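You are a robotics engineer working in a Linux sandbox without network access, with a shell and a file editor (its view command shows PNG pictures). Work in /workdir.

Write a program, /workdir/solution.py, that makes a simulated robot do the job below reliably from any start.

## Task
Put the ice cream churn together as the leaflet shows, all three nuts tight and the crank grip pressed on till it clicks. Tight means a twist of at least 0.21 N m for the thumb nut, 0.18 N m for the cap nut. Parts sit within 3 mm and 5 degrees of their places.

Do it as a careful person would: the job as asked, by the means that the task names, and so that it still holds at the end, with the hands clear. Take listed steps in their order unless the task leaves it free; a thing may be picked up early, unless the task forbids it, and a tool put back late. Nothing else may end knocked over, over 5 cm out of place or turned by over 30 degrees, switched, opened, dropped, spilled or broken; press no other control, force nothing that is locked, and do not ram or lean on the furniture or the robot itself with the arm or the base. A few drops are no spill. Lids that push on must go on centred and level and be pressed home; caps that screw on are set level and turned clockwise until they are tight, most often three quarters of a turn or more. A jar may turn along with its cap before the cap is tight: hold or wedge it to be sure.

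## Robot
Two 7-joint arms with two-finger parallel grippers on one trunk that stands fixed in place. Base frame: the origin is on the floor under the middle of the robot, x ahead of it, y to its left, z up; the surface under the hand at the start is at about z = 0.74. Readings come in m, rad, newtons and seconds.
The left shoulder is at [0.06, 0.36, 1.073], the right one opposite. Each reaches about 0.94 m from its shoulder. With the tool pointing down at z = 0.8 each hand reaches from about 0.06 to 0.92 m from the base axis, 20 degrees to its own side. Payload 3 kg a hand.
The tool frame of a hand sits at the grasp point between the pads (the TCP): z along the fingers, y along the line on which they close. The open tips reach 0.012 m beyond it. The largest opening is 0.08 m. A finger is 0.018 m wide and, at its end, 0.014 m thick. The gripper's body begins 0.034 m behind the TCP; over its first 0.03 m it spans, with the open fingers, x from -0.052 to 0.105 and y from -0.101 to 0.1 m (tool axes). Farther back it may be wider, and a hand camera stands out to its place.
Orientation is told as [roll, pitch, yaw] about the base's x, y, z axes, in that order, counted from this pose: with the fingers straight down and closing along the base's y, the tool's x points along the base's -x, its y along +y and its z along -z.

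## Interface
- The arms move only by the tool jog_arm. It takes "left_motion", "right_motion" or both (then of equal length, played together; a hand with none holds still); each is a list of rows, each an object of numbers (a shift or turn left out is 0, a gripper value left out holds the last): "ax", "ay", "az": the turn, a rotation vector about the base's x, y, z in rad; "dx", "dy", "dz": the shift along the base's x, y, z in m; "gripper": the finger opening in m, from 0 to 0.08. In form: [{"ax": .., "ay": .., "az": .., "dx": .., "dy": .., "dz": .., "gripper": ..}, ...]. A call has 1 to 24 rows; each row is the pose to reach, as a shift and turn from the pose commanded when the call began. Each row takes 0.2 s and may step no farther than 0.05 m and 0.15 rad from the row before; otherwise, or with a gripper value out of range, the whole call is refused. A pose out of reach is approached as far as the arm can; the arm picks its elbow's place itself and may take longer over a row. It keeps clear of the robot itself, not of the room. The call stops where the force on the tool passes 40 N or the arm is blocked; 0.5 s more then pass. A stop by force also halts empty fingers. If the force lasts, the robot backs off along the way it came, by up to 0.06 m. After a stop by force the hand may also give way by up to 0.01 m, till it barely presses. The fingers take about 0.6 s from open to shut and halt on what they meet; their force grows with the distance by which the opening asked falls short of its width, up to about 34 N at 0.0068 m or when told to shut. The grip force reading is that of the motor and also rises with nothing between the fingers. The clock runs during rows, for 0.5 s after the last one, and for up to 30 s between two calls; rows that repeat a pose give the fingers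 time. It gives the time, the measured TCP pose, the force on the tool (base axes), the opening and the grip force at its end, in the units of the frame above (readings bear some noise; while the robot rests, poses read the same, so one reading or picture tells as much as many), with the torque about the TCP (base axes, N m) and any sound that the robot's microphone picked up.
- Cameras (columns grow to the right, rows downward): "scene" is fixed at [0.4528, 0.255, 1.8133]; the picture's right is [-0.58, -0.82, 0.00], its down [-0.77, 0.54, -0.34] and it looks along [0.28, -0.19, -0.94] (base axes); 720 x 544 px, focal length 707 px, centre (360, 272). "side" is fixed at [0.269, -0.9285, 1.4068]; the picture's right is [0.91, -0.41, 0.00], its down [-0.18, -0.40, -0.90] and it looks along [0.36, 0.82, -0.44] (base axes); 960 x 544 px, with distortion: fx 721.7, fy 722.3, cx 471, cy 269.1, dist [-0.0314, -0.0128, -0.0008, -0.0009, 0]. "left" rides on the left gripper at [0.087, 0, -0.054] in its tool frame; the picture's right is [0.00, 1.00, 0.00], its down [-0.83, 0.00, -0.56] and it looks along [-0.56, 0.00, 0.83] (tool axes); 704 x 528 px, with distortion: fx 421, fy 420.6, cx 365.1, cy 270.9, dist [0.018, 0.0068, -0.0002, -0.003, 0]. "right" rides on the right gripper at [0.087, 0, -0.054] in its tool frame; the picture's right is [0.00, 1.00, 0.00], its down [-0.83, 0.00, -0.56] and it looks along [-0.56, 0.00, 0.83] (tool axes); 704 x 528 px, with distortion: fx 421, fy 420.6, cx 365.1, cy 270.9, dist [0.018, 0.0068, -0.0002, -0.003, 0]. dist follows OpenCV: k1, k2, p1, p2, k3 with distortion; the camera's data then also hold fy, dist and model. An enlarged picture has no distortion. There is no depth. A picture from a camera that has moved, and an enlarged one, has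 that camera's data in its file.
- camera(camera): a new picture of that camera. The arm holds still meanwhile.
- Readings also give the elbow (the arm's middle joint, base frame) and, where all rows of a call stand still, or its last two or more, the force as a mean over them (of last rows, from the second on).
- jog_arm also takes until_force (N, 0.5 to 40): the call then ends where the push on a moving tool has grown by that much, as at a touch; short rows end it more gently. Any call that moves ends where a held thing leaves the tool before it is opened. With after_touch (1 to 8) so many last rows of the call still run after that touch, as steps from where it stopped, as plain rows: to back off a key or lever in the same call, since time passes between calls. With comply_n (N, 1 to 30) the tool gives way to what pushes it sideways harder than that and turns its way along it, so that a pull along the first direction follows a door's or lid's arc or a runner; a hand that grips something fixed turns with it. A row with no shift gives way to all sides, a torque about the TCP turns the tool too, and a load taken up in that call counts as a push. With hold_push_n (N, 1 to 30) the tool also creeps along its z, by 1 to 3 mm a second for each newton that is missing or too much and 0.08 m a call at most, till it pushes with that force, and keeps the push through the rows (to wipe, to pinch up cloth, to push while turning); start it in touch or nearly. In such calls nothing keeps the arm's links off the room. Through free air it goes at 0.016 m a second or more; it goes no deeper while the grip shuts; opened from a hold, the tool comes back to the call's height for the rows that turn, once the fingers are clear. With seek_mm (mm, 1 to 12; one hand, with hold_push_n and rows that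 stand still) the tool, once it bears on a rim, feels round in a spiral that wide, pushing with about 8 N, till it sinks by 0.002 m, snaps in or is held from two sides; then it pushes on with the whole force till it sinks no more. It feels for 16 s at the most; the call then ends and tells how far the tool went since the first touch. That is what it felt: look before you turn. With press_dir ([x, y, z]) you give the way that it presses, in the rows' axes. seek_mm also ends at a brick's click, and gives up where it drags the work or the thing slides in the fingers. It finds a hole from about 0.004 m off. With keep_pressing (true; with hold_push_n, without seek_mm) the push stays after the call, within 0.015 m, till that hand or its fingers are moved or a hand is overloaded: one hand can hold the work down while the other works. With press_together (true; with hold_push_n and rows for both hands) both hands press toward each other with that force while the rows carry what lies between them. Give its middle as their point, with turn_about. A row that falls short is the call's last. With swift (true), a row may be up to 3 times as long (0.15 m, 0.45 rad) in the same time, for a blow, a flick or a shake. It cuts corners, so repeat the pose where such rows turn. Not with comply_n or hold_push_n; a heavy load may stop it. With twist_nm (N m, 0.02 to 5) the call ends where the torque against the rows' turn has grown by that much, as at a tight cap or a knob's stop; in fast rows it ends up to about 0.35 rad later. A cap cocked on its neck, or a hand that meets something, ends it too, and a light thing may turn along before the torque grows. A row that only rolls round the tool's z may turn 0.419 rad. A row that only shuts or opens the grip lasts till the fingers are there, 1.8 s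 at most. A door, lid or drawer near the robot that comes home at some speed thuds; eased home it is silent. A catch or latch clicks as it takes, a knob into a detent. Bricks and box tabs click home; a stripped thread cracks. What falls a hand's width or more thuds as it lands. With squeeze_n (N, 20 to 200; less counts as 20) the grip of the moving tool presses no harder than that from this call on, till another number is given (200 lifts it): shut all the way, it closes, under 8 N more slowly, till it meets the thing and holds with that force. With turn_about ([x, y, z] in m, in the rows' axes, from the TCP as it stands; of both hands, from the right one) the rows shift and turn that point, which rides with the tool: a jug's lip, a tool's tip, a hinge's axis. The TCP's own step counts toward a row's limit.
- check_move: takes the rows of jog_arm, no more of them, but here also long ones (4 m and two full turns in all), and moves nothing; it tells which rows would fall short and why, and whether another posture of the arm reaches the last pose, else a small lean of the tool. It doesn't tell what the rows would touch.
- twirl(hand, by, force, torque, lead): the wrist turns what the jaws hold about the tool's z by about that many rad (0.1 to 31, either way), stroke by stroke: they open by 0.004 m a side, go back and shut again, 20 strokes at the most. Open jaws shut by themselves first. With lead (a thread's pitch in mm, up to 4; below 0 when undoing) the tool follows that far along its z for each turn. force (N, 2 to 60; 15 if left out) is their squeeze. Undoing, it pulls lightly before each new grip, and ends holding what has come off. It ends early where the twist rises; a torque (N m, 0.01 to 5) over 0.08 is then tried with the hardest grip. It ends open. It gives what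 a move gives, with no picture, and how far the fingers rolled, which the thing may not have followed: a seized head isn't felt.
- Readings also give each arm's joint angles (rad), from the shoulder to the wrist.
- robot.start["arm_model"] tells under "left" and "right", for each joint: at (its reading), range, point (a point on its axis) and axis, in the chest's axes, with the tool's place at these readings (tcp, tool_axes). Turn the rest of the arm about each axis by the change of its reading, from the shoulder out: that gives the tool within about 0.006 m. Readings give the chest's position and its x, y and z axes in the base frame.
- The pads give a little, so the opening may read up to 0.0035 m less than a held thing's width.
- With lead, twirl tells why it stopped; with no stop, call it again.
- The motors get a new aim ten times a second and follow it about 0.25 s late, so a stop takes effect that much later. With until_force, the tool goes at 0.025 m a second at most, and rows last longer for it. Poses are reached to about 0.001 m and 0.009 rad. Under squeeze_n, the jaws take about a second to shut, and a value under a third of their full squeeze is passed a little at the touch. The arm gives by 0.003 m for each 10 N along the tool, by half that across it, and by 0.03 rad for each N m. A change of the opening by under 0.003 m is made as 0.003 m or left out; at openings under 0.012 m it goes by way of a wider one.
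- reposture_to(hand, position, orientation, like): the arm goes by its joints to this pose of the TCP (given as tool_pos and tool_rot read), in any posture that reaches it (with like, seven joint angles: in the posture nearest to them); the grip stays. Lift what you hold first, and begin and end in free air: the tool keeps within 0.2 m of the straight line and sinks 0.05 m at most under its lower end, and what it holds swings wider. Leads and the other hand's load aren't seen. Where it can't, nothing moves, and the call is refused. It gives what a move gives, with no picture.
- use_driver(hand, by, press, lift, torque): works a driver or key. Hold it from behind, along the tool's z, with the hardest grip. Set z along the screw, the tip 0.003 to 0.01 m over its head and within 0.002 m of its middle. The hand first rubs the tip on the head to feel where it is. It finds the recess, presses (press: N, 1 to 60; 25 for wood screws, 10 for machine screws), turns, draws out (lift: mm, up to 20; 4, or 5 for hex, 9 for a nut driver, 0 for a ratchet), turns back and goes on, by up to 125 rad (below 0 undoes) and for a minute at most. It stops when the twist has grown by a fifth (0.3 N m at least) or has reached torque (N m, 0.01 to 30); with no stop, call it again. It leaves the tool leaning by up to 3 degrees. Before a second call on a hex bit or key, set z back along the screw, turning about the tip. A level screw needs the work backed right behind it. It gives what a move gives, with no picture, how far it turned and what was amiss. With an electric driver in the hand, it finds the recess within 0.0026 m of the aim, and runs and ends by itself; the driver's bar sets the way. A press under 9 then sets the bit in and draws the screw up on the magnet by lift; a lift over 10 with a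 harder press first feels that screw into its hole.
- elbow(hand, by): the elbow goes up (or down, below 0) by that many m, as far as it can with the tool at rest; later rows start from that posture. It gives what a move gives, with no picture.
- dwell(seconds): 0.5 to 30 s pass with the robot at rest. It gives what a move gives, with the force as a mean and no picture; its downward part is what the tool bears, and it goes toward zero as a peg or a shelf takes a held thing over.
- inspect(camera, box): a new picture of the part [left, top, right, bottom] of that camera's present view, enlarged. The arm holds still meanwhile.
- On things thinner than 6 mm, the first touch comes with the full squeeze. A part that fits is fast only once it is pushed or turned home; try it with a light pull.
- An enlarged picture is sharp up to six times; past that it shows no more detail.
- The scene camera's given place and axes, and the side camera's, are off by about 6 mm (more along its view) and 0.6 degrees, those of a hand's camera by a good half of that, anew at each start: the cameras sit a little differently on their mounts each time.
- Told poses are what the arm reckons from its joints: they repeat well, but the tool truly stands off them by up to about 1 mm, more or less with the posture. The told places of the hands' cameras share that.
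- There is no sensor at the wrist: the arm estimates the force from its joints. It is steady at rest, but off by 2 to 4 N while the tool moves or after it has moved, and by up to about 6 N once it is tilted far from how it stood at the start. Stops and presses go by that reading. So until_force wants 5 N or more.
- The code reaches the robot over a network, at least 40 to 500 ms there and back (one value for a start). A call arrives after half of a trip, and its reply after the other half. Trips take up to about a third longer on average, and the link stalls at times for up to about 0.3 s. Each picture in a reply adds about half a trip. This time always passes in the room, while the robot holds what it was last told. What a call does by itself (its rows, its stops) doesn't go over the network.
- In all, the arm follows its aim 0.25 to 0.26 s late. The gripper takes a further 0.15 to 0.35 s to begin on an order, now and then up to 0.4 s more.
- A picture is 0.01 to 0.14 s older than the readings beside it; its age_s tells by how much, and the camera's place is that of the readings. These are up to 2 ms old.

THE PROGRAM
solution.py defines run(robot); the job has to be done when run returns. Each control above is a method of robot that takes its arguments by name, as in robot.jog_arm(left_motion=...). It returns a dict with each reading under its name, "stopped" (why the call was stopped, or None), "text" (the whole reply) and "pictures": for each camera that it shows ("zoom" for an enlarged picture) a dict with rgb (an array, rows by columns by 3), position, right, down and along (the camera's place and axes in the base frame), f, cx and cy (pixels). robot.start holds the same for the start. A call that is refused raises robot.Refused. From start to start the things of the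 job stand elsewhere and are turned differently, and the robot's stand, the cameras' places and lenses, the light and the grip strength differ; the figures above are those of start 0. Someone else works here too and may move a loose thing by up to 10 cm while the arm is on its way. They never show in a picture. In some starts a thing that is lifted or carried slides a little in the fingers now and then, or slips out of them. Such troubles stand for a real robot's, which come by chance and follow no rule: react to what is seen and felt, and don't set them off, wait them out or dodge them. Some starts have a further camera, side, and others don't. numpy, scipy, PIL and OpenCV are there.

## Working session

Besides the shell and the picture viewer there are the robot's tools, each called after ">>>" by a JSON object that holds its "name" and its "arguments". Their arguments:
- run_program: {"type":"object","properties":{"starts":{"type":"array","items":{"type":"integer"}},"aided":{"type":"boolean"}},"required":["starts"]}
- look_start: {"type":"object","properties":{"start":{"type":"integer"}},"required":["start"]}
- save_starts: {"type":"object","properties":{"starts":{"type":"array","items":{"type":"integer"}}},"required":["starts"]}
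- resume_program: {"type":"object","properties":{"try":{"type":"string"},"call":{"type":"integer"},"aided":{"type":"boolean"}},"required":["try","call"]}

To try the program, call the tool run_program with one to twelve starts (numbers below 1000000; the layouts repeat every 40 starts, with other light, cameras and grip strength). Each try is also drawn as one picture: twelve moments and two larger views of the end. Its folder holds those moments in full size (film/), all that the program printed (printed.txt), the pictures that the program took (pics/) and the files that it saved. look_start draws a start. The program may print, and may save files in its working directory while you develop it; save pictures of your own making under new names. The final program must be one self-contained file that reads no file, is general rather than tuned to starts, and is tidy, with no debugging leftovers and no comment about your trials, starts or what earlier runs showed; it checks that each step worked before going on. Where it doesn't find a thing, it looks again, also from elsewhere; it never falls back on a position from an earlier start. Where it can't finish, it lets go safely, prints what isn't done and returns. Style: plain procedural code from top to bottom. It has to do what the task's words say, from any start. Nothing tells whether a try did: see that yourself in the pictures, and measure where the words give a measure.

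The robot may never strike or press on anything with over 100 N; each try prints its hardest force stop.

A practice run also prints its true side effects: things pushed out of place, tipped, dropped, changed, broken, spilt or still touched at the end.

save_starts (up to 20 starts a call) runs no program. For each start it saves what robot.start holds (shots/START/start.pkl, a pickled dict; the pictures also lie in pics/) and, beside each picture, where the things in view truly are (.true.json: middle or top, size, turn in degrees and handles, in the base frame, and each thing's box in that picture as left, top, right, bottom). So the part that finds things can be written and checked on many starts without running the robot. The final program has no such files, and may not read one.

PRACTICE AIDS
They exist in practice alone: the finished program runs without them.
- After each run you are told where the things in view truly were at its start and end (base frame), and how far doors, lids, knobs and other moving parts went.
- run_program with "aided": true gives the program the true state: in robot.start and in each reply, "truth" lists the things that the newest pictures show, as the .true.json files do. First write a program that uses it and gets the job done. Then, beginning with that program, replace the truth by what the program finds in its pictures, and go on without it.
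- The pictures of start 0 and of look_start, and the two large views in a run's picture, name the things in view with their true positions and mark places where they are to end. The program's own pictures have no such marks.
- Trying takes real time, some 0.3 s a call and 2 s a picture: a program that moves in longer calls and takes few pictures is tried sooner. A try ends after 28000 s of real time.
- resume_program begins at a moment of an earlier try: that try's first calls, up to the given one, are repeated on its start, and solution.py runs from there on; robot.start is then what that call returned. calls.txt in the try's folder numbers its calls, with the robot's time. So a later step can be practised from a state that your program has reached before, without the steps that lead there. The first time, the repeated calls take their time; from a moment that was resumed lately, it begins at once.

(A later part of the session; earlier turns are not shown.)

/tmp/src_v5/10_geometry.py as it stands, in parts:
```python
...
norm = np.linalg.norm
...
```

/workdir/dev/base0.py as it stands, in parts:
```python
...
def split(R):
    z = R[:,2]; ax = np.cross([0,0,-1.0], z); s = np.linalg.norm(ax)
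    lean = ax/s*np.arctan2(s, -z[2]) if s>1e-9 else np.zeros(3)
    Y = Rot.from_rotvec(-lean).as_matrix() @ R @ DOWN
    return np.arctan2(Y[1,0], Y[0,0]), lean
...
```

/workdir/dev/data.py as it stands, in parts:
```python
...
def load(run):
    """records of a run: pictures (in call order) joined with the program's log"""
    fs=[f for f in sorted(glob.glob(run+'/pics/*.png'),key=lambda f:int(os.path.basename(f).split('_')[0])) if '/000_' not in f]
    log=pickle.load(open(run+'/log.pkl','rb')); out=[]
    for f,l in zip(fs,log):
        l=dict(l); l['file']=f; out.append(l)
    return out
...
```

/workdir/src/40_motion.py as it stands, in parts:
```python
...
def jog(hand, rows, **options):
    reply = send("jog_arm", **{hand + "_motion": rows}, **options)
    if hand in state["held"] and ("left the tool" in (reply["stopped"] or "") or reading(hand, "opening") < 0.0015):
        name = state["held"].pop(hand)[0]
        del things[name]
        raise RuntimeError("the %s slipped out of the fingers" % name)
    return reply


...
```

```bash
cd /workdir; cat > dev/moves.py <<'EOF'
import pickle,glob,sys,numpy as np
for run in sorted(glob.glob('/workdir/runs/0[2-5]*')):
    if run.split('/')[-1][:3] not in ('022','023','024','027','044','050','051','052'): continue
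    try: L=pickle.load(open(run+'/log.pkl','rb'))
    except Exception: continue
    txt=open(run+'/printed.txt').read().split('\n')
    picks={}
    for l in txt:
        w=l.split()
        if len(w)>4 and w[2]=='pick' and '0.0000 [' not in l: picks.setdefault(w[3] if w[3] not in('first','second','cap') else {'first':'thumb nut','second':'thumb nut','cap':'cap nut'}[w[3]],[]).append(int(w[0]))
    first={}; done=set()
    for r in L:
        for t in r.get('truth') or []:
            n={'churn tub':'tub','churn canister':'canister','canister lid':'lid','churn bridge':'bridge','churn crank':'crank','crank grip':'grip','dasher stand':'stand'}.get(t['name'],t['name'])
            c=np.array(t['centre'])
            if n=='thumb nut':
                continue
            first.setdefault(n,(c,t['yaw']))
            if n not in done and np.linalg.norm(c-first[n][0])>.02 and not any(p<r['call'] for p in picks.get(n,[])):
                done.add(n); print(run[-12:],n,'call',r.get('call'),'t%.0f'%r['time'],first[n][0][:2],'->',c[:2],'d %.0f'%(1000*np.linalg.norm(c-first[n][0])),'yaw',first[n][1],t['yaw'])
EOF
python3 dev/moves.py; echo; grep -h -A3 "EVENT the" runs/027_*/printed.txt runs/044_*/printed.txt runs/052_*/printed.txt | grep EVENT | sed 's/out of the fingers//; s/ y[-0-9.]* t[0-9.]*//g' | cut -c1-150 | grep -v "0.895\]"
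```

```text
s/023_start7 lid call 55 t114 [0.802 0.481] -> [0.869 0.473] d 67 yaw -76.0 -76.0
s/023_start8 lid call 59 t113 [0.761 0.493] -> [0.79  0.546] d 60 yaw -124.0 -124.0
/024_start11 jar lid call 228 t406 [ 0.676 -0.705] -> [ 0.756 -0.705] d 80 yaw -90.0 -90.0
/024_start13 canister call 25 t62 [0.635 0.35 ] -> [0.666 0.308] d 52 yaw -103.0 -103.0
/024_start20 grip call 222 t402 [ 0.714 -0.15 ] -> [ 0.712 -0.201] d 51 yaw -116.0 -114.0
/027_start41 crank call 243 t821 [ 0.855 -0.095] -> [ 0.778 -0.115] d 80 yaw -100.0 -120.0
/044_start57 canister call 10 t26 [0.62  0.321] -> [0.593 0.396] d 80 yaw -104.0 -101.0
/044_start61 crank call 319 t1298 [ 0.858 -0.126] -> [ 0.818 -0.203] d 87 yaw -128.0 -125.0
/050_start83 canister call 10 t27 [0.615 0.374] -> [0.614 0.308] d 66 yaw -83.0 -86.0
/050_start85 canister call 10 t27 [0.617 0.241] -> [0.648 0.29 ] d 58 yaw -94.0 -95.0
/051_start83 lid call 105 t247 [0.77  0.502] -> [0.725 0.591] d 100 yaw -125.0 -123.0
052_start101 bridge call 126 t258 [ 0.749 -0.029] -> [0.787 0.023] d 64 yaw 10.0 11.0
/052_start90 canister call 16 t35 [0.667 0.329] -> [0.714 0.361] d 57 yaw -60.0 -60.0
/052_start91 crank call 287 t803 [ 0.826 -0.124] -> [ 0.783 -0.154] d 52 yaw -96.0 -107.0
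/052_start94 cap nut call 332 t906 [ 0.763 -0.106] -> [ 0.831 -0.11 ] d 68 yaw -83.0 -87.0
/052_start96 grip call 481 t1473 [ 0.726 -0.145] -> [ 0.727 -0.223] d 79 yaw -88.0 169.0

  EVENT the first nut slipped  left [628.1 -117.5 897.0] right [470.0 -420.4 1030.2] tub [784.9 152.8 740.0]
  EVENT truth first nut [0.63, -0.115, 0.747] yaw -109.0 tilt 0 [0.74, 0.755]
  EVENT truth first nut [0.681, -0.15, 0.747] yaw -93.0 tilt 0 [0.74, 0.755]
  EVENT the cap nut slipped  left [733.5 27.6 949.8] right [470.4 -419.4 1030.2] tub [784.9 152.0 740.0]
  EVENT truth cap nut [0.769, -0.046, 0.75] yaw -33.0 tilt 0 [0.74, 0.761]
  EVENT the grip slipped  left [679.7 -100.5 825.0] right [470.3 -419.8 1030.0] tub [780.5 226.1 740.0]
  EVENT truth grip [0.674, -0.082, 0.752] yaw -156.0 tilt 87 [0.735, 0.769]
  EVENT the canister slipped  left [679.1 229.2 1039.8] right [470.0 -420.1 1030.1] tub [767.1 130.0 740.0]
  EVENT truth canister [0.613, 0.403, 0.785] yaw -147.0 tilt 90 [0.722, 0.848]
  EVENT the first nut slipped  left [660.1 -119.9 810.5] right [469.8 -419.8 1030.0] tub [759.3 184.5 740.0]
  EVENT the second nut slipped  left [596.3 -17.0 799.0] right [470.0 -419.8 1030.1] tub [759.9 184.1 740.0]
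  EVENT truth second nut [0.605, -0.015, 0.747] yaw -90.0 tilt 0 [0.74, 0.755]
  EVENT the lid slipped  left [698.3 292.0 959.5] right [469.3 -420.5 1030.6] tub [766.2 135.8 740.0]
  EVENT truth lid [0.685, 0.321, 0.753] yaw -99.0 tilt 0 [0.74, 0.765]
  EVENT the bridge slipped  left [642.9 -20.1 941.4] right [469.5 -420.2 1030.5] tub [766.1 136.1 740.0]
  EVENT truth bridge [0.702, -0.027, 0.746] yaw -9.0 tilt 0 [0.74, 0.752]
  EVENT the second nut slipped  left [639.7 -141.2 819.2] right [471.1 -419.5 1030.6] tub [766.5 135.5 740.0]
  EVENT the second nut slipped  left [614.0 -138.1 907.9] right [470.2 -419.7 1029.8] tub [766.4 135.7 740.0]
  EVENT truth second nut [0.614, -0.14, 0.747] yaw 89.0 tilt 0 [0.74, 0.755]
  EVENT the grip slipped  left [680.7 -100.0 963.1] right [470.1 -419.8 1029.2] tub [764.7 134.7 740.0]
  EVENT truth grip [0.731, -0.13, 0.752] yaw 149.0 tilt 87 [0.735, 0.769]
  EVENT the second nut slipped  left [619.6 -159.9 946.1] right [470.5 -419.1 1029.8] tub [762.6 135.4 740.0]
  EVENT truth second nut [0.622, -0.16, 0.747] yaw -57.0 tilt 0 [0.74, 0.755]
  EVENT the bridge slipped  left [665.9 -49.9 877.4] right [470.7 -419.9 1030.6] tub [736.5 160.0 740.0]
  EVENT truth bridge [0.678, -0.049, 0.746] yaw 0.0 tilt 0 [0.74, 0.752]
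  EVENT the second nut slipped  left [470.5 419.6 1030.3] right [635.9 -195.3 805.7] tub [736.0 160.0 740.0]
  EVENT truth second nut [0.637, -0.195, 0.747] yaw -71.0 tilt 0 [0.74, 0.755]
  EVENT the crank slipped  left [662.0 -100.9 965.3] right [470.6 -419.8 1030.0] tub [735.0 160.0 740.0]
  EVENT truth crank [0.659, -0.11, 0.759] yaw 159.0 tilt 0 [0.74, 0.777]
  EVENT the cap nut slipped  left [680.3 -99.7 948.5] right [470.4 -419.9 1030.3] tub [734.8 160.1 740.0]
  EVENT truth cap nut [0.697, -0.094, 0.75] yaw -43.0 tilt 180 [0.74, 0.761]
  EVENT the grip slipped  left [640.0 -140.4 915.9] right [470.2 -419.5 1030.9] tub [735.6 154.1 740.0]
  EVENT truth grip [0.627, -0.182, 0.752] yaw -6.0 tilt 87 [0.733, 0.771]
  EVENT the bridge slipped  left [627.7 0.2 795.9] right [469.6 -419.8 1030.7] tub [731.2 181.1 740.0]
  EVENT truth bridge [0.677, -0.008, 0.746] yaw -10.0 tilt 0 [0.74, 0.752]
  EVENT the lid slipped  left [706.4 516.1 940.6] right [471.0 -419.9 1029.8] tub [760.9 140.5 740.0]
  EVENT truth lid [0.707, 0.516, 0.753] yaw -110.0 tilt 0 [0.74, 0.765]
  EVENT the bridge slipped  left [667.9 -51.7 806.9] right [469.5 -420.3 1030.4] tub [735.9 159.4 740.0]
  EVENT truth bridge [0.678, -0.048, 0.746] yaw -1.0 tilt 0 [0.74, 0.752]
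  EVENT the second nut slipped  left [601.9 -181.4 945.2] right [470.2 -419.1 1029.5] tub [736.0 157.3 740.0]
  EVENT truth second nut [0.642, -0.129, 0.747] yaw -55.0 tilt 0 [0.74, 0.755]
  EVENT the second nut slipped  left [642.2 -129.5 806.7] right [470.3 -419.7 1030.1] tub [736.1 157.3 740.0]
  EVENT truth second nut [0.634, -0.138, 0.747] yaw -58.0 tilt 0 [0.74, 0.755]
  EVENT the grip slipped  left [671.6 61.5 1015.9] right [470.6 -419.7 1030.3] tub [735.5 157.4 740.0]
  EVENT truth grip [0.489, 0.116, 0.012] yaw -24.0 tilt 86 [-0.005, 0.029]
  EVENT the lid slipped  left [702.4 334.1 957.6] right [470.4 -419.3 1029.7] tub [732.3 176.8 740.0]
  EVENT truth lid [0.706, 0.333, 0.753] yaw -93.0 tilt 0 [0.74, 0.765]
  EVENT the first nut slipped  left [584.5 -109.5 902.2] right [470.1 -419.5 1029.6] tub [732.3 177.2 740.0]
  EVENT truth first nut [0.585, -0.109, 0.747] yaw -116.0 tilt 0 [0.74, 0.755]
  EVENT truth first nut [0.61, -0.181, 0.747] yaw -82.0 tilt 0 [0.74, 0.755]
  EVENT the crank slipped  left [681.3 -78.3 810.1] right [470.1 -419.8 1030.9] tub [763.6 143.9 740.0]
  EVENT truth crank [0.675, -0.094, 0.759] yaw -106.0 tilt 0 [0.74, 0.777]
  EVENT the lid slipped  left [698.4 481.2 812.8] right [469.5 -420.6 1029.2] tub [751.4 141.0 740.0]
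  EVENT truth lid [0.698, 0.482, 0.753] yaw -103.0 tilt 0 [0.74, 0.765]
  EVENT the first nut slipped  left [713.1 -6.6 938.2] right [469.7 -420.5 1028.7] tub [751.2 141.9 740.0]
  EVENT truth first nut [0.691, -0.036, 0.747] yaw -114.0 tilt 0 [0.74, 0.755]
  EVENT truth first nut [0.618, -0.197, 0.747] yaw -107.0 tilt 0 [0.74, 0.755]
  EVENT the first nut slipped  left [691.0 -35.4 800.6] right [470.2 -419.8 1029.4] tub [751.1 142.0 740.0]
  EVENT truth first nut [0.691, -0.035, 0.747] yaw -114.0 tilt 0 [0.74, 0.755]
  EVENT truth first nut [0.618, -0.197, 0.747] yaw -107.0 tilt 0 [0.74, 0.755]
  EVENT the grip slipped  left [469.7 419.2 1030.0] right [640.1 -139.9 825.2] tub [750.0 140.9 740.0]
  EVENT truth grip [0.668, -0.125, 0.752] yaw 0.0 tilt 87 [0.733, 0.771]
  EVENT the grip slipped  left [469.9 419.6 1030.8] right [756.6 -97.3 905.5] tub [750.0 140.9 740.0]
  EVENT truth grip [0.737, -0.163, 0.752] yaw -31.0 tilt 87 [0.735, 0.769]
```

```bash
cd /workdir; grep -v "  near" runs/052_start92/printed.txt | awk '/== press on the grip/{f=1} f' | head -34 | cut -c1-180; echo ------; grep -v "  near" runs/052_start96/printed.txt | awk '/== press on the grip/{f=1} f' | head -24 | cut -c1-180
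```

```text
487 t1586 == press on the grip 
489 t1590 crank crank 0.81 [734.3 156.1 888.9 y-159.6 t0.0]  ERR(0.0 -1.2 -0.1) -0.6
489 t1590 turn -19.16 
493 t1595 close tub 0.55 [735.5 157.4 740.0 y-88.8 t0.0] off=(0.6 -1.1 0.0) all=0.55  ERR(0.5 -0.6 0.0) 0.2
493 t1595 plan move grip 0.53 right [640.0 -140.0 740.0 y-0.0 t0.0]  ERR(-60.0 45.0 0.0)
497 t1607 close grip 0.94 [699.0 -185.2 740.0 y-0.0 t0.0] off=(-0.3 -0.3 0.0) all=0.94  ERR(-1.0 -0.2 -0.0)
503 t1617 pick grip 0.0248 [699.0 -185.2 740.0 y-0.0 t0.0] hand=right cost=-0.28 lean=0.0000 x=0.0000  ERR(-1.0 -0.2 -0.0)
506 t1621 held grip 0.88 [641.1 -140.7 759.4 y0.2 t1.5] off=(-0.0 -0.0 0.2) turn=(5.2 -28.1 0.2)  ERR(0.1 -0.7 -0.6)
516 t1642 close grip 0.93 [639.9 -141.1 740.0 y-0.2 t0.0] off=(-0.1 -1.0 0.0) all=0.93  ERR(0.9 -1.1 0.0)
522 t1652 pick grip 0.0248 [639.9 -141.1 740.0 y-0.2 t0.0] hand=left cost=-0.13 lean=0.0000 x=0.0000  ERR(0.9 -1.1 0.0)
  [stop] 524 stopped in row 16 (left hand): the held thing left the tool; the commanded pose is now the measured one
  [text] 524 heard: thud
Setback while trying to press on the grip: the grip slipped out of the fingers
  EVENT the grip slipped out of the fingers left [671.6 61.5 1015.9 y136.9 t0.3] right [470.6 -419.7 1030.3 y-179.9 t0.3] tub [735.5 157.4 740.0 y-88.8 t0.0]
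524 t1658 == press on the grip 
  [text] 525 heard: thud, thud
  EVENT truth grip [0.489, 0.116, 0.012] yaw -24.0 tilt 86 [-0.005, 0.029]
527 t1660 close tub 0.55 [735.5 157.4 740.0 y-89.8 t0.0] off=(0.0 0.0 0.0) all=0.55  ERR(0.5 -0.6 0.0) -0.8
529 t1663 crank crank 0.80 [734.4 156.1 888.6 y-159.7 t0.0]  ERR(0.1 -1.2 -0.4) -0.7
529 t1663 turn -20.12 
531 t1667 find grip 0.44 [930.6 -109.3 751.3 y-140.6 t87.0] all=0.33 0.44  ERR(441.6 -226.3 756.3)
534 t1679 find grip 0.40 [928.8 -162.9 751.3 y66.4 t87.0] all=0.37 0.40  ERR(439.8 -279.9 756.3)
538 t1693 close tub 0.55 [735.4 157.3 740.0 y-89.8 t0.0] off=(-0.1 -0.2 0.0) all=0.55  ERR(0.4 -0.7 0.0) -0.8
539 t1693 churn grip 0.69 [681.7 138.7 896.7 y-90.9 t1.6]  ERR(192.7 21.7 901.7)
548 t1710 press 14 (682.2 137.6 939.0) (-2.5 -0.8 12.9) 
549 t1713 press 21 (683.0 136.7 938.7) (-4.8 -0.4 21.2) 
550 t1716 press 27 (683.3 136.5 938.7) (-5.9 -0.9 26.2) 
551 t1720 press 30 (683.3 135.9 938.7) (-6.2 -1.7 29.4) 
Setback while trying to press on the grip: the grip does not click home
553 t1722 == press on the grip 
558 t1727 close tub 0.55 [735.6 157.3 740.0 y-89.8 t0.0] off=(0.2 0.1 0.0) all=0.55  ERR(0.6 -0.7 0.0) -0.8
560 t1730 crank crank 0.81 [735.4 156.2 888.5 y-159.6 t0.0]  ERR(1.2 -1.1 -0.5) -0.6
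560 t1730 turn -20.18 
562 t1734 find grip 0.44 [930.8 -109.8 751.3 y-139.4 t87.0] all=0.33 0.44  ERR(441.8 -226.8 756.3)
------
472 t1454 == press on the grip 
474 t1457 crank crank 0.79 [761.7 142.3 889.0 y-159.9 t0.0]  ERR(0.2 0.4 -0.0) 0.1
474 t1457 turn -14.99 
478 t1462 close tub 0.54 [762.8 142.9 740.0 y-84.0 t0.0] off=(-0.4 -0.5 0.0) all=0.54  ERR(0.8 -0.1 0.0) -0.0
478 t1462 plan move grip 0.67 right [680.0 -100.0 740.0 y0.0 t0.0]  ERR(-46.0 45.0 0.0)
482 t1473 close grip 0.12 [729.4 -151.3 740.0 y0.0 t0.0] off=(3.3 -6.6 0.0) all=0.12  ERR(2.4 69.7 5.0)
482 t1473 find grip 0.22 [708.9 -214.4 740.0 y0.0 t0.0] all=0.22  ERR(-18.1 6.6 5.0)
485 t1482 find grip 0.41 [516.1 137.3 740.0 y-0.0 t0.0] all=0.41  ERR(-210.9 358.3 5.0)
488 t1489 find grip 0.22 [714.6 -224.9 740.0 y-0.0 t0.0] all=0.22  ERR(-12.4 -3.9 5.0)
491 t1495 find grip 0.35 [519.3 352.3 740.0 y0.0 t0.0] all=0.35  ERR(-207.7 573.3 5.0)
493 t1499 find grip 0.29 [724.6 -191.6 740.0 y0.0 t0.0] all=0.29  ERR(-2.4 29.4 5.0)
496 t1507 find grip 0.40 [932.8 114.1 740.0 y0.0 t0.0] all=0.40  ERR(205.8 335.1 5.0)
499 t1514 find grip 0.34 [707.3 -206.6 740.0 y0.0 t0.0] all=0.34  ERR(-19.7 14.4 5.0)
502 t1522 find grip 0.30 [727.9 -228.4 740.0 y0.0 t0.0] all=0.30  ERR(0.9 -7.4 5.0)
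505 t1529 find grip 0.37 [976.0 389.7 740.0 y-0.0 t0.0] all=0.37  ERR(249.0 610.7 5.0)
Setback while trying to press on the grip: the grip is nowhere to be seen
505 t1529 == press on the grip 
508 t1533 close tub 0.52 [763.0 143.0 740.0 y-83.9 t0.0] off=(0.2 0.1 0.0) all=0.52  ERR(1.0 0.0 0.0) 0.1
510 t1536 crank crank 0.81 [761.5 142.5 888.4 y-159.5 t0.0]  ERR(0.0 0.6 -0.6) 0.5
510 t1536 turn -14.44 
512 t1539 find grip 0.85 [727.1 -196.1 751.3 y-4.5 t87.0] all=0.32 0.85  ERR(0.1 24.9 16.3)
516 t1554 close grip 0.83 [729.5 -198.5 751.3 y-5.7 t87.0] off=(2.3 -2.3 -0.0) all=0.83 0.83 0.46 0.46  ERR(2.5 22.5 16.3)
520 t1562 close tub 0.52 [762.9 143.3 740.0 y-84.0 t0.0] off=(-0.2 0.3 0.0) all=0.52  ERR(0.9 0.3 0.0) -0.0
520 t1562 plan move grip 1.08 right [720.0 -200.0 740.0 y34.3 t0.0]  ERR(-7.0 21.0 5.0)
```

```bash
cd /workdir; wc -l src/*.py; cat src/10_geometry.py src/20_shapes.py
```

```text
   61 src/10_geometry.py
  130 src/20_shapes.py
  167 src/30_fit.py
  156 src/35_find.py
  199 src/40_motion.py
  224 src/50_look.py
  268 src/60_plan.py
  203 src/70_handle.py
  359 src/80_steps.py
   63 src/90_run.py
 1830 total
"""Puts the ice cream churn together as its leaflet shows.

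The left arm assembles. The right arm brings over what the left cannot reach
and holds the crank while the cap nut is tightened. Parts are found by fitting
the edges of their known shapes to the pictures of the hand cameras.
"""
import itertools

import cv2
import numpy as np
from scipy.spatial import ConvexHull, cKDTree
from scipy.spatial.transform import Rotation

# ---------------------------------------------------------------- frames

TABLE = 0.74
DOWN = np.diag([-1.0, 1.0, -1.0, 1.0])
inv = np.linalg.inv
norm = np.linalg.norm


def frame(position=(0, 0, 0), turn=(0, 0, 0)):
    pose = np.eye(4)
    pose[:3, :3] = Rotation.from_rotvec(turn).as_matrix()
    pose[:3, 3] = position
    return pose


def upright(x, y, z, yaw=0.0):
    return frame((x, y, z), (0, 0, yaw))


def apply(pose, points):
    return np.asarray(points, float) @ pose[:3, :3].T + pose[:3, 3]


def turn_of(pose):
    return Rotation.from_matrix(pose[:3, :3]).as_rotvec()


def yaw_of(pose):
    return np.arctan2(pose[1, 0], pose[0, 0])


def roll_of(pose):
    return np.arctan2(pose[2, 1], pose[2, 2])


def shifted(pose, dx=0.0, dy=0.0, dz=0.0):
    return frame((dx, dy, dz)) @ pose


def turned_about(point, angle):
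    """The motion that turns things round the upright axis through this point."""
    return upright(*point, angle) @ frame(-point)


def wrap(angle, period=2 * np.pi):
    return (angle + period / 2) % period - period / 2


# ---------------------------------------------------------------- shapes of the parts (given in mm)
# A part's frame has its origin under its middle, z up and x along its length.


def loop(corners, z):
    corners = np.vstack([corners, corners[:1]])
    return np.c_[corners, np.full(len(corners), z)] / 1000


def circle(radius, z, x=0.0, sides=36, lobes=0.0):
    angles = np.arange(sides) * 2 * np.pi / sides
    radii = radius + lobes * np.cos(6 * angles)
    return loop(np.c_[x + radii * np.cos(angles), radii * np.sin(angles)], z)


def oblong(half_x, half_y, z, x=0.0, cut=0.01):
    half = np.array([(half_x, cut - half_y), (half_x, half_y - cut), (half_x - cut, half_y), (cut - half_x, half_y)])
    return loop(np.vstack([half, -half]) + (x, 0), z)


def turned(profile, x=0.0, sides=24):
    return [circle(radius, z, x, sides) for radius, z in profile]


def spaced(lines, count):
    """So many points, evenly spread along the lines, with their tangents."""
    starts = np.vstack([line[:-1] for line in lines])
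    spans = np.vstack([np.diff(line, axis=0) for line in lines])
    lengths = norm(spans, axis=1) + 1e-9
    ends = np.cumsum(lengths)
    along = (np.arange(count) + 0.5) * ends[-1] / count
    index = np.searchsorted(ends, along)
    tangents = spans[index] / lengths[index, None]
    return starts[index] + spans[index] - tangents * (ends[index] - along)[:, None], tangents


def solid(rings):
    corners = np.vstack(rings)
    return corners, np.unique(ConvexHull(corners).equations.round(7), axis=0)


def shape(bodies=(), lines=(), masks=()):
    """bodies are convex stacks of rings that show their outline, masks only hide, lines are further edges."""
    rings = []
    for body in (*bodies, *masks):
        for low, high in zip(body, body[1:]):
            count = int(abs(high[0, 2] - low[0, 2]) / 0.008) + 2
            rings += [low + (high - low) * share for share in np.linspace(0, 1, count)]
    length = sum(norm(np.diff(ring, axis=0), axis=1).sum() for ring in rings)
    return dict(solids=[solid(body) for body in bodies], masks=[solid(body) for body in masks],
                lines=list(lines), cloud=spaced(rings, int(length / 0.004) + 1)[0] if rings else None)


STUD_X = 0.096
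PIN_X = 0.0547


def crank_plate(z):
    head, end = circle(13.8, z, 0, 12)[3:10], circle(10.9, z, 54.5, 12)[[9, 10, 11, 0, 1, 2, 3]]
    return np.vstack([head, end, head[:1]])


def tub_shape():
    bodies = [turned([(78, 0), (86, 96.8)], sides=48)]
    for x in (-96, 96):
        bodies += [[oblong(12, 12, z, x, 1) for z in (59, 136)], turned([(3, 136), (3, 160), (2, 162)], x, 12)]
    return shape(bodies, [circle(86, 96.8, sides=48), circle(76, 96.8, sides=48)])


def dasher_shape(foot, sides=()):
    bodies = [turned([(7, foot), (7, 132)]), [oblong(4.3, 4.3, z) for z in (132, 141)],
              turned([(3, 141), (3, 151), (2, 153)], sides=12)]
    for side in sides:
        bodies.append([oblong(4.2, 2.5, z, side * 33.8) for z in (20, 81)])
        bodies += [[oblong(12, 2.5, z + up, side * 18.5) for up in (0, 8.5)] for z in (20, 46.2, 72.5)]
    return shape(bodies, [circle(7, 132), oblong(4.3, 4.3, 141)], [turned([(5, 0), (5, foot)], sides=12)])


THUMB_NUT = shape(masks=[[circle(12.5, z, lobes=0.95) for z in (4.3, 15)], turned([(8, 0), (8, 4.3)])],
                  lines=[circle(13.1, 14.7, lobes=0.95), circle(13.1, 4.3, lobes=0.95), circle(3.35, 15, lobes=0.25),
                         circle(8, 0), circle(3.35, 0, lobes=0.25)])
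CAP_NUT = [circle(8.5, 0), circle(12.8, 0.6, lobes=0.95), circle(12.8, 17.2, lobes=0.95), circle(8, 20.2), circle(3, 21)]
CRANK_PLATE = [crank_plate(0), crank_plate(11.5)]
CRANK_PIN = turned([(4, 11.5), (4, 34.6), (2.9, 37)], 54.7, 12)
CANISTER_WALL = turned([(44.9, 0), (44.9, 100)], sides=48)
BRIDGE_HOLES = shape(lines=[circle(8.2, 12), circle(3.75, 12, -96), circle(3.75, 12, 96)])
SHAPES = {
    "tub": tub_shape(),
    "canister": shape(masks=[CANISTER_WALL], lines=[circle(44.9, 100, sides=48), circle(42.4, 100, sides=48)]),
    "dasher": dasher_shape(19, (-1, 1)),
    "stand": shape([turned([(40, 0), (40, 21), (8, 21)], sides=36)], [circle(40, 21)]),
    "lid": shape([turned([(47, 6.6), (47, 10.1)], sides=48), turned([(15.7, 10.1), (15.7, 25)])],
                 [circle(15.7, 25), circle(7.6, 25)]),
    "bridge": shape([[oblong(112, 16, z, cut=6) for z in (0.5, 12)]], [oblong(112, 16, 12, cut=6)] + BRIDGE_HOLES["lines"]),
    "first nut": THUMB_NUT,
    "second nut": THUMB_NUT,
    "crank": shape([CRANK_PLATE, CRANK_PIN], [crank_plate(11.5), oblong(4.75, 4.75, 11.5), oblong(4.75, 4.75, 0)]),
    "cap nut": shape([CAP_NUT], CAP_NUT[1:3] + [circle(3.3, 0)]),
    "grip": shape([turned([(10.4, 0), (10.4, 16)]), turned([(9.8, 8), (12.9, 30.5), (12, 41.6), (9.6, 44.5), (6.5, 46)])]),
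}
FULL_CANISTER = shape([CANISTER_WALL], SHAPES["canister"]["lines"] + CANISTER_WALL[:1])
COLLAR = dict(THUMB_NUT, lines=[circle(8, 0)])
# The details that tell which way round a toppled part lies.
TELLTALES = {"canister": shape(masks=[CANISTER_WALL], lines=[circle(42.4, 100, sides=48)]), "first nut": COLLAR,
             "second nut": COLLAR, "crank": shape([CRANK_PIN], masks=[CRANK_PLATE]),
             "cap nut": shape(masks=[CAP_NUT], lines=[circle(3.3, 0)])}
SHAFT = dasher_shape(110)
STUD = shape([turned([(3, 148), (3, 160), (2, 162)], sides=12)], [circle(2, 162)])

PAD_EDGES = np.array([[(5.9, 40, 11.7), (5.9, 50.3, 11.7)], [(8.5, 40, -5), (8.5, 49.3, -5)],
                      [(-8.5, 40, -5), (-8.5, 48, -5)], [(-8.5, 40, -5), (-8.5, 40, 1)],
                      [(8.5, 49.3, -5), (8.5, 49.3, 9)], [(8.5, 48, -5), (-8.5, 48, -5)],
                      [(8.5, 54, -5), (8.5, 54, 9)]]) / 1000
OPEN_PADS = shape(lines=[edge * (1, side, 1) for edge in PAD_EDGES for side in (-1, 1)])


def hand_boxes(opening):
    """Lower and upper corners, in the tool's frame, of the fingers (first four), body, camera and wrist."""
    inner = 500 * opening
    finger = np.array([[(-9, inner, -5), (9, inner + 14, 12)], [(-11, inner + 8, -34), (11, inner + 27, -5)]])
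    rest = np.array([[(-23, -102, -100), (23, 102, -34)], [(-30, -65, -100), (30, 65, -50)],
                     [(-53, -28, -100), (-30, 28, -45)], [(23, -17, -90), (94, 17, -34)], [(94, -17, -90), (108, 17, -46)],
                     [(-37, -100, -155), (37, 100, -100)], [(-48, -48, -260), (48, 48, -100)]])
    return np.sort(np.vstack([finger, finger * (1, -1, 1), rest]), axis=1) / 1000


def box_corners(boxes):
    return np.array([[(box[i, 0], box[j, 1], box[k, 2]) for i, j, k in np.ndindex(2, 2, 2)] for box in boxes])
```

```bash
cd /workdir; cat src/30_fit.py src/35_find.py
```

```text
# ---------------------------------------------------------------- fitting shapes to pictures

MOUNT = frame((0.0866, 0, -0.0535)) @ frame(turn=(0, -0.5966, 0)) @ frame(turn=(0, 0, np.pi / 2))


def prepare(shot, camera):
    """A picture with its camera's pose, its colour gradients and a field of edge directions."""
    rgb = cv2.GaussianBlur(shot["rgb"].astype(np.float32), (0, 0), 1.0)
    level = cv2.GaussianBlur(rgb, (0, 0), 4.0) + 12
    sharp = rgb - 0.7 * cv2.GaussianBlur(rgb, (0, 0), 3.0)
    gradients = []
    for order in ((1, 0), (0, 1)):
        gradient = cv2.Sobel(sharp, cv2.CV_32F, *order, scale=1 / 8) / level
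        grey = gradient.mean(2, keepdims=True)
        gradients.append(np.dstack([grey, 1.5 * (gradient - grey)]))
    gx, gy = gradients
    xx, yy, xy = (gx * gx).sum(2), (gy * gy).sum(2), (gx * gy).sum(2)
    tensor = np.dstack([xx - yy, 2 * xy, xx + yy])
    field = tensor[..., :2] / (tensor[..., 2:] + 0.012 ** 2)
    return dict(rgb=rgb, tensor=tensor, field={0: field}, camera=camera, blockers=[],
                f=shot["f"], centre=np.array([shot["cx"], shot["cy"]]))


def pixels(picture, points):
    """Where points, given in the camera's frame, show in its picture."""
    return picture["centre"] + picture["f"] * points[..., :2] / np.maximum(points[..., 2:], 1e-3)


def project(picture, points):
    return pixels(picture, apply(inv(picture["camera"]), points))


def sample(image, places):
    """The image's values at a table of places."""
    places = places.astype(np.float32)
    return np.concatenate([cv2.remap(image, places[first:first + 30000], None, cv2.INTER_LINEAR)
                           for first in range(0, len(places), 30000)])


def hidden(points, eye, solids):
    """Which points one of the convex solids hides from the eye."""
    covered = np.zeros(len(points), bool)
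    for _, planes in solids:
        here = points @ planes[:, :3].T + planes[:, 3] + 0.0002
        there = planes[:, :3] @ eye + planes[:, 3] + 0.0002
        crossing = here / (here - there + 1e-12)
        covered |= np.where(here > there, crossing, 0).max(1).clip(0) < np.where(here > there, 1, crossing).min(1)
    return covered


def edges(shape, pose, picture, count=300):
    """Points and tangents, in the shape's frame, along the edges that the picture should show, and their share."""
    to_camera = inv(picture["camera"]) @ pose
    lines = list(shape["lines"])
    for corners, _ in shape["solids"]:
        order = cv2.convexHull(pixels(picture, apply(to_camera, corners)).astype(np.float32), returnPoints=False)
        lines.append(corners[np.r_[order.ravel(), order[0]]])
    points, tangents = spaced(lines, count)
    seen = ~hidden(points, inv(to_camera)[:3, 3], shape["solids"] + shape["masks"])
    facing = seen.sum()
    for solids, place in picture["blockers"]:
        seen &= ~hidden(apply(inv(place) @ pose, points), apply(inv(place), picture["camera"][:3, 3]), solids)
    place = pixels(picture, apply(to_camera, points))
    seen &= ((place > 3) & (place < np.array(picture["rgb"].shape[1::-1]) - 4)).all(1)
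    return points[seen], tangents[seen], seen.sum() / max(facing, 1)


def places_and_normals(picture, points, tangents):
    place = pixels(picture, points)
    way = pixels(picture, points + 1e-4 * tangents) - place
    way /= norm(way, axis=-1, keepdims=True) + 1e-9
    return place, way[..., ::-1] * (1, -1)


def agreement(image, normals):
    """How strongly edges, read from a tensor or a field, run across the given normals."""
    return image[..., 0] * (normals[..., 0] ** 2 - normals[..., 1] ** 2) + image[..., 1] * 2 * normals.prod(-1)


def offsets(spans, steps):
    """A grid of small motions, as poses, over shifts and turns of up to the given spans."""
    axes = [np.arange(-(span // step), span // step + 1) * step for span, step in zip(spans, steps)]
    grid = np.stack(np.meshgrid(*axes, indexing="ij"), -1).reshape(-1, 6)
    poses = np.tile(np.eye(4), (len(grid), 1, 1))
    poses[:, :3, :3] = Rotation.from_rotvec(grid[:, 3:]).as_matrix()
    poses[:, :3, 3] = grid[:, :3]
    return poses


def search(shape, pose, picture, candidates, step):
    """The merit of each candidate pose, all of them close to the given one."""
    points, tangents, share = edges(shape, pose, picture, 200)
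    if len(points) < 12:
        return np.zeros(len(candidates))
    blur = 0.5 * step * picture["f"] / norm(pose[:3, 3] - picture["camera"][:3, 3])
    blur = round(2 * max(blur, 0.8)) / 2
    fields = picture["field"]
    if blur not in fields:
        fields[blur] = cv2.GaussianBlur(fields[0], (0, 0), blur) * np.hypot(1, blur / 1.2)
    merits = []
    for to_camera in np.array_split(inv(picture["camera"]) @ candidates, len(candidates) // 2000 + 1):
        turns = to_camera[:, :3, :3].transpose(0, 2, 1)
        place, normals = places_and_normals(picture, points @ turns + to_camera[:, None, :3, 3], tangents @ turns)
        merits.append(agreement(sample(fields[blur], place), normals).clip(-0.3, 1).mean(1))
    return share * np.concatenate(merits)


def nearest_edges(shape, pose, picture, window):
    """For each edge point: how far off the picture's edge lies (m), its strength and its lever on the pose."""
    points, tangents, _ = edges(shape, pose, picture, 500)
    if len(points) < 12:
        return np.zeros(0), np.zeros(0), np.zeros((0, 6))
    to_camera = inv(picture["camera"]) @ pose
    seen = apply(to_camera, points)
    place, normals = places_and_normals(picture, seen, tangents @ to_camera[:3, :3].T)
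    pixel = seen[:, 2] / picture["f"]
    reach = max(window / np.median(pixel), 1.5)
    steps = np.arange(-np.ceil(1.6 * reach) - 1, np.ceil(1.6 * reach) + 2)
    tensor = sample(picture["tensor"], place[:, None] + steps[:, None] * normals[:, None])
    power = agreement(tensor, normals[:, None]).clip(0)
    size = np.sqrt(power)
    peaks = (size[:, 1:-1] >= size[:, :-2]) & (size[:, 1:-1] > size[:, 2:])
    strength = peaks * (power / (tensor[..., 2] + 0.012 ** 2))[:, 1:-1]
    best = (strength * size[:, 1:-1] ** 0.5 * np.exp(-(steps[1:-1] / reach) ** 2)).argmax(1)
    rows = np.arange(len(points))
    before, top, after = (size[rows, best + k] for k in range(3))
    miss = (steps[best + 1] + 0.5 * (after - before) / np.maximum(2 * top - before - after, 1e-9)) * pixel
    push = np.c_[normals, -(normals * seen[:, :2]).sum(1) / seen[:, 2]] @ to_camera[:3, :3]
    return miss, strength[rows, best], np.c_[push, np.cross(points, push)]


def refine(shape, pose, picture, spread, basis=None, window=0.0015):
    """Moves a pose until the shape's edges lie on those of the picture; gives it with a score from 0 to 1.

    spread is the pose's uncertainty in shift and turn, along the axes of basis (default: its own).
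    """
    basis = pose if basis is None else basis
    inner, spread, motion = inv(basis) @ pose, np.maximum(spread, 1e-7), np.zeros(6)
    for scale in (1, 0.7, 0.5, 0.35, 0.25, 0.25):
        pose = basis @ frame(motion[:3], motion[3:]) @ inner
        miss, strength, lever = nearest_edges(shape, pose, picture, window * scale)
        if len(miss) < 12:
            return pose, 0.0
        push = lever[:, :3] @ inner[:3, :3].T
        lever = np.c_[push, lever[:, 3:] @ inner[:3, :3].T + np.cross(inner[:3, 3], push)] * spread
        change = np.zeros(6)
        for _ in range(4):
            left = miss - lever @ change
            weight = strength / (1 + (left / (0.5 * window * scale)) ** 2) ** 2 / (0.4 * window) ** 2
            change = np.linalg.solve((lever.T * weight) @ lever + np.eye(6), (lever.T * weight) @ miss - motion / spread)
        motion = motion + change * spread
    slack = max(0.3 * window, 1.2 * norm(pose[:3, 3] - picture["camera"][:3, 3]) / picture["f"])
    score = np.mean(strength * np.exp(-((miss - lever @ change) / slack) ** 2))
    return basis @ frame(motion[:3], motion[3:]) @ inner, score


def fit(shape, guess, picture, spans, step=0.001, basis=None, spread=None):
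    """Searches round a guess, as far as the spans of shift and turn along the axes of basis, and refines the best."""
    basis = guess if basis is None else basis
    points = apply(inv(basis) @ guess, edges(shape, guess, picture)[0])
    levers = [max(norm(np.cross(axis, points), axis=1).max(initial=0), 0.004) for axis in np.eye(3)]
    motions = offsets(spans, [step] * 3 + [1.2 * step / lever for lever in levers])
    best = basis @ motions[search(shape, guess, picture, basis @ motions @ inv(basis) @ guess, step).argmax()]
    spread = np.maximum(np.multiply(spans, 0.5), (0.0003, 0.0003, 0.0003, 0, 0, 0)) if spread is None else spread
    return refine(shape, best @ inv(basis) @ guess, picture, spread, best, max(0.0015, 1.5 * step))


# ---------------------------------------------------------------- finding parts on the table

def spots(radius, z, count=6):
    return circle(radius, z, sides=count)[:-1]


def points_mm(*points):
    return np.array(points) / 1000


# For each part: its colour, points on it that show this colour, the turn after which it looks the same
# (0 if it is round) and the step in which its turn is tried. Larger parts come first.
LOOKS = {
    "tub": ("red", points_mm(*[(x, y, 134) for x in (-102, -90, 90, 102) for y in (-7, 7)]), 180, 5),
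    "bridge": ("red", points_mm(*[(x, y, 12) for x in (-104, -55, -20, 20, 55, 104) for y in (-9, 9)]), 180, 3),
    "canister": ("steel", spots(36, 100, 10), 0, 1),
    "lid": ("cream", spots(38, 10, 10), 0, 1),
    "dasher": ("cream", points_mm(*[(x, 0, 79) for x in (-33, 33, -24, -15, 15, 24)]), 180, 12),
    "crank": ("red", points_mm((-9, 0, 11), (10, 8, 11), (10, -8, 11), (28, 0, 11), (42, 7, 11), (42, -7, 11)), 360, 8),
    "first nut": ("brass", spots(8, 14), 60, 20),
    "second nut": ("brass", spots(8, 14), 60, 20),
    "cap nut": ("black", spots(8, 18), 60, 20),
    "grip": ("brown", np.vstack([spots(7, 42, 4), spots(5, 15, 4)]), 0, 1),
}
# The angles, in degrees about its x, by which a part that has fallen may lie rolled over.
ROLLS = {"canister": [90, -90], "dasher": [90], "first nut": [90, 180], "second nut": [90, 180], "crank": [90, -90],
         "cap nut": [90, 180], "grip": [87]}
PROPPED_ROLLS = {"dasher": [79, 103]}
DASHER_FOOT = 0.004


def resting(name, roll):
    """A part's pose on the table at the origin, rolled over by this angle."""
    if not roll:
        return upright(0, 0, TABLE + (DASHER_FOOT if name == "dasher" else 0))
    pose = frame(turn=(roll, 0, 0))
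    points = apply(pose, SHAPES[name]["cloud"])
    return shifted(pose, 0, -(points[:, 1].min() + points[:, 1].max()) / 2, TABLE - points[:, 2].min())


def nearest_roll(name, pose):
    return min(np.radians([0] + ROLLS.get(name, [])), key=lambda roll: abs(wrap(roll - roll_of(pose))))


def likely_rolls(name):
    """The rolls with which a part may rest now: after a setback it may have toppled."""
    return np.radians([0] + (ROLLS.get(name, []) + PROPPED_ROLLS.get(name, []) if state["setbacks"] else []))


def toppled(pose):
    return pose[2, 2] < 0.5


def footprint(name, pose, count):
    """So many points on the table round the part at this pose."""
    points = apply(pose, SHAPES[name]["cloud"])[:, :2]
    return spaced([loop(1000 * points[ConvexHull(points).vertices], 1000 * TABLE)], count)[0]


def outline(name, pose):
    return FULL_CANISTER if name == "canister" and toppled(pose) else SHAPES[name]


def colour_mask(picture, colour):
    """Where the picture has this colour, judged against the wood of the table, which fills most of it."""
    logs = np.log(picture["rgb"] + 6)
    tint = np.dstack([logs.mean(2), logs[..., 0] - logs[..., 1], logs[..., 1] - logs[..., 2]])
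    light, red, yellow = np.moveaxis(tint - np.median(tint[60:350:4, ::4].reshape(-1, 3), axis=0), 2, 0)
    mask = {"wood": (abs(red) < 0.1) & (abs(yellow) < 0.1),
            "red": red > 0.22,
            "steel": (red < -0.09) & (yellow < -0.2),
            "cream": (red < -0.06) & (yellow < -0.06) & (light > -0.9),
            "brass": (yellow > 0.18) & (red < 0.25),
            "black": (light < -0.3) & (red < -0.05) & (yellow < -0.12),
            "brown": (light < -0.4) & (red > -0.1) & (red < 0.25)}[colour]
    return cv2.dilate(mask.astype(np.float32), np.ones((3, 3)))


def seen_past(picture, *left_out):
    """The picture, told that the fingers and all known things but these may hide what is looked for."""
    blockers = [(SHAPES[name]["solids"] + SHAPES[name]["masks"], pose)
                for name, pose in things.items() if name not in left_out]
    return dict(picture, blockers=picture["blockers"] + blockers)


def middle_of(name, pose):
    return apply(pose, SHAPES[name]["cloud"]).mean(0)


def locate(name, guess, picture, span=0.006, turn=0.1):
    """Fits a part at rest to a picture, from a guess that may be off by span and turn."""
    spans, basis, view = np.array([span, span, 0, 0, 0, turn if LOOKS[name][2] else 0]), guess, seen_past(picture, name)
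    if toppled(guess):
        spans[5], basis = turn, upright(*middle_of(name, guess), yaw_of(guess))
    spread = spans / 2
    if toppled(guess) and name in ("dasher", "crank"):
        lies_flat = name == "dasher" and abs(guess[2, 2]) < 0.05
        spread[2:5] = (0, 0, 0.08) if lies_flat else (0.001, 0.03, 0.05)
    pose, score = fit(outline(name, guess), guess, view, spans, max(span / 8, 0.001), basis, spread)
    if toppled(pose) and name in TELLTALES and len(edges(TELLTALES[name], pose, view)[0]) > 60:
        score += 0.4 * (refine(TELLTALES[name], pose, view, [0.0003] * 3 + [0] * 3)[1] - 0.55)
    if name == "dasher" and not toppled(pose) and "stand" in things and score < 0.6:
        leaning = fit(SHAPES[name], pose, view, (0.006, 0.006, 0, 0.1, 0.1, 0.2), 0.003, upright(*middle_of(name, pose)))[0]
        leaning, merit = refine(SHAPES[name], leaning, view, (0.001, 0.001, 0, 0.02, 0.02, 0.05))
        pose, score = best_fit([(pose, score), (leaning, merit - 0.05 if leaning[2, 2] > 0.985 else 0.0)])
    if toppled(pose) and name == "dasher":
        pose = pose @ upright(0, 0, 0, -np.arctan(pose[2, 0] / pose[2, 1]))
    if toppled(pose):
        pose = shifted(pose, dz=max(TABLE - apply(pose, SHAPES[name]["cloud"])[:, 2].min(), 0))
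    return pose, score


def find(name, picture, roll, near=None):
    """Searches the table in a picture, or only near a spot, for a part that rests with this roll; gives a pose and a score."""
    colour, keys, period, turn_step = LOOKS[name]
    view, rest = seen_past(picture, name), resting(name, roll)
    mask, wood = colour_mask(picture, colour), colour_mask(picture, "wood")
    keys, around = apply(rest, keys), footprint(name, rest, 16)
    around[:, :2] *= 1.05 + 0.008 / norm(around[:, :2], axis=1, keepdims=True)
    farthest, least_wood = 1.0, 0.45
    if abs(rest[2, 2]) < 0.5:
        period, turn_step = 360, np.degrees(0.006 / norm(around[:, :2], axis=1).max())
        if name == "canister":
            keys, period, farthest, least_wood = points_mm(*[(0, y, 820) for y in (-8, 8, -24, 24)]), 180, 0.88, 0.3
    x, y = np.meshgrid(np.arange(0.52, farthest, 0.004), np.arange(-0.42, 0.68, 0.004))
    grid = np.c_[x.ravel(), y.ravel(), np.zeros(x.size)]
    grid = grid[np.hypot(grid[:, 0], abs(grid[:, 1]) - 0.36) < 0.975]
    if near is not None:
        grid = grid[norm(grid[:, :2] - near[:2], axis=1) < 0.04]
    if name == "dasher" and not roll and "stand" in things:
        grid = grid[norm(grid[:, :2] - things["stand"][:2, 3], axis=1) < 0.125]
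    for spot in state["empty spots"]:
        grid = grid[norm(grid[:, :2] - spot, axis=1) > 0.015]
    tried = []
    for yaw in np.radians(np.arange(0, max(period, 1), turn_step)):
        places, turn = grid, upright(0, 0, 0, yaw)
        for image, points, least in ((mask, keys[:2], 0.4), (mask, keys, 0.72), (wood, around, least_wood)):
            if len(places):
                places = places[sample(image, project(picture, places[:, None] + apply(turn, points))).mean(1) > least]
        for solids, pose in view["blockers"]:
            middles = apply(inv(pose), places + apply(turn, keys).mean(0))
            places = places[~hidden(middles, apply(inv(pose), picture["camera"][:3, 3]), solids)]
        tiles = np.floor(places[:, :2] / 0.04) @ (1, 100)
        for tile in np.unique(tiles):
            candidates = np.tile(turn @ rest, (np.sum(tiles == tile), 1, 1))
            candidates[:, :3, 3] += places[tiles == tile]
            merit = search(outline(name, rest), candidates[len(candidates) // 2], view, candidates, 0.004)
            tried.append((merit.max(), candidates[merit.argmax()]))
    tried.sort(key=lambda entry: -entry[0])
    fits = [locate(name, pose, picture, 0.005, np.radians(turn_step)) for _, pose in tried[:8]]
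    fits = [(pose, score * edges(outline(name, pose), pose, view)[2]) for pose, score in fits]
    return best_fit(fits)


def best_fit(fits):
    return max(fits, key=lambda entry: entry[1], default=(None, 0.0))
```

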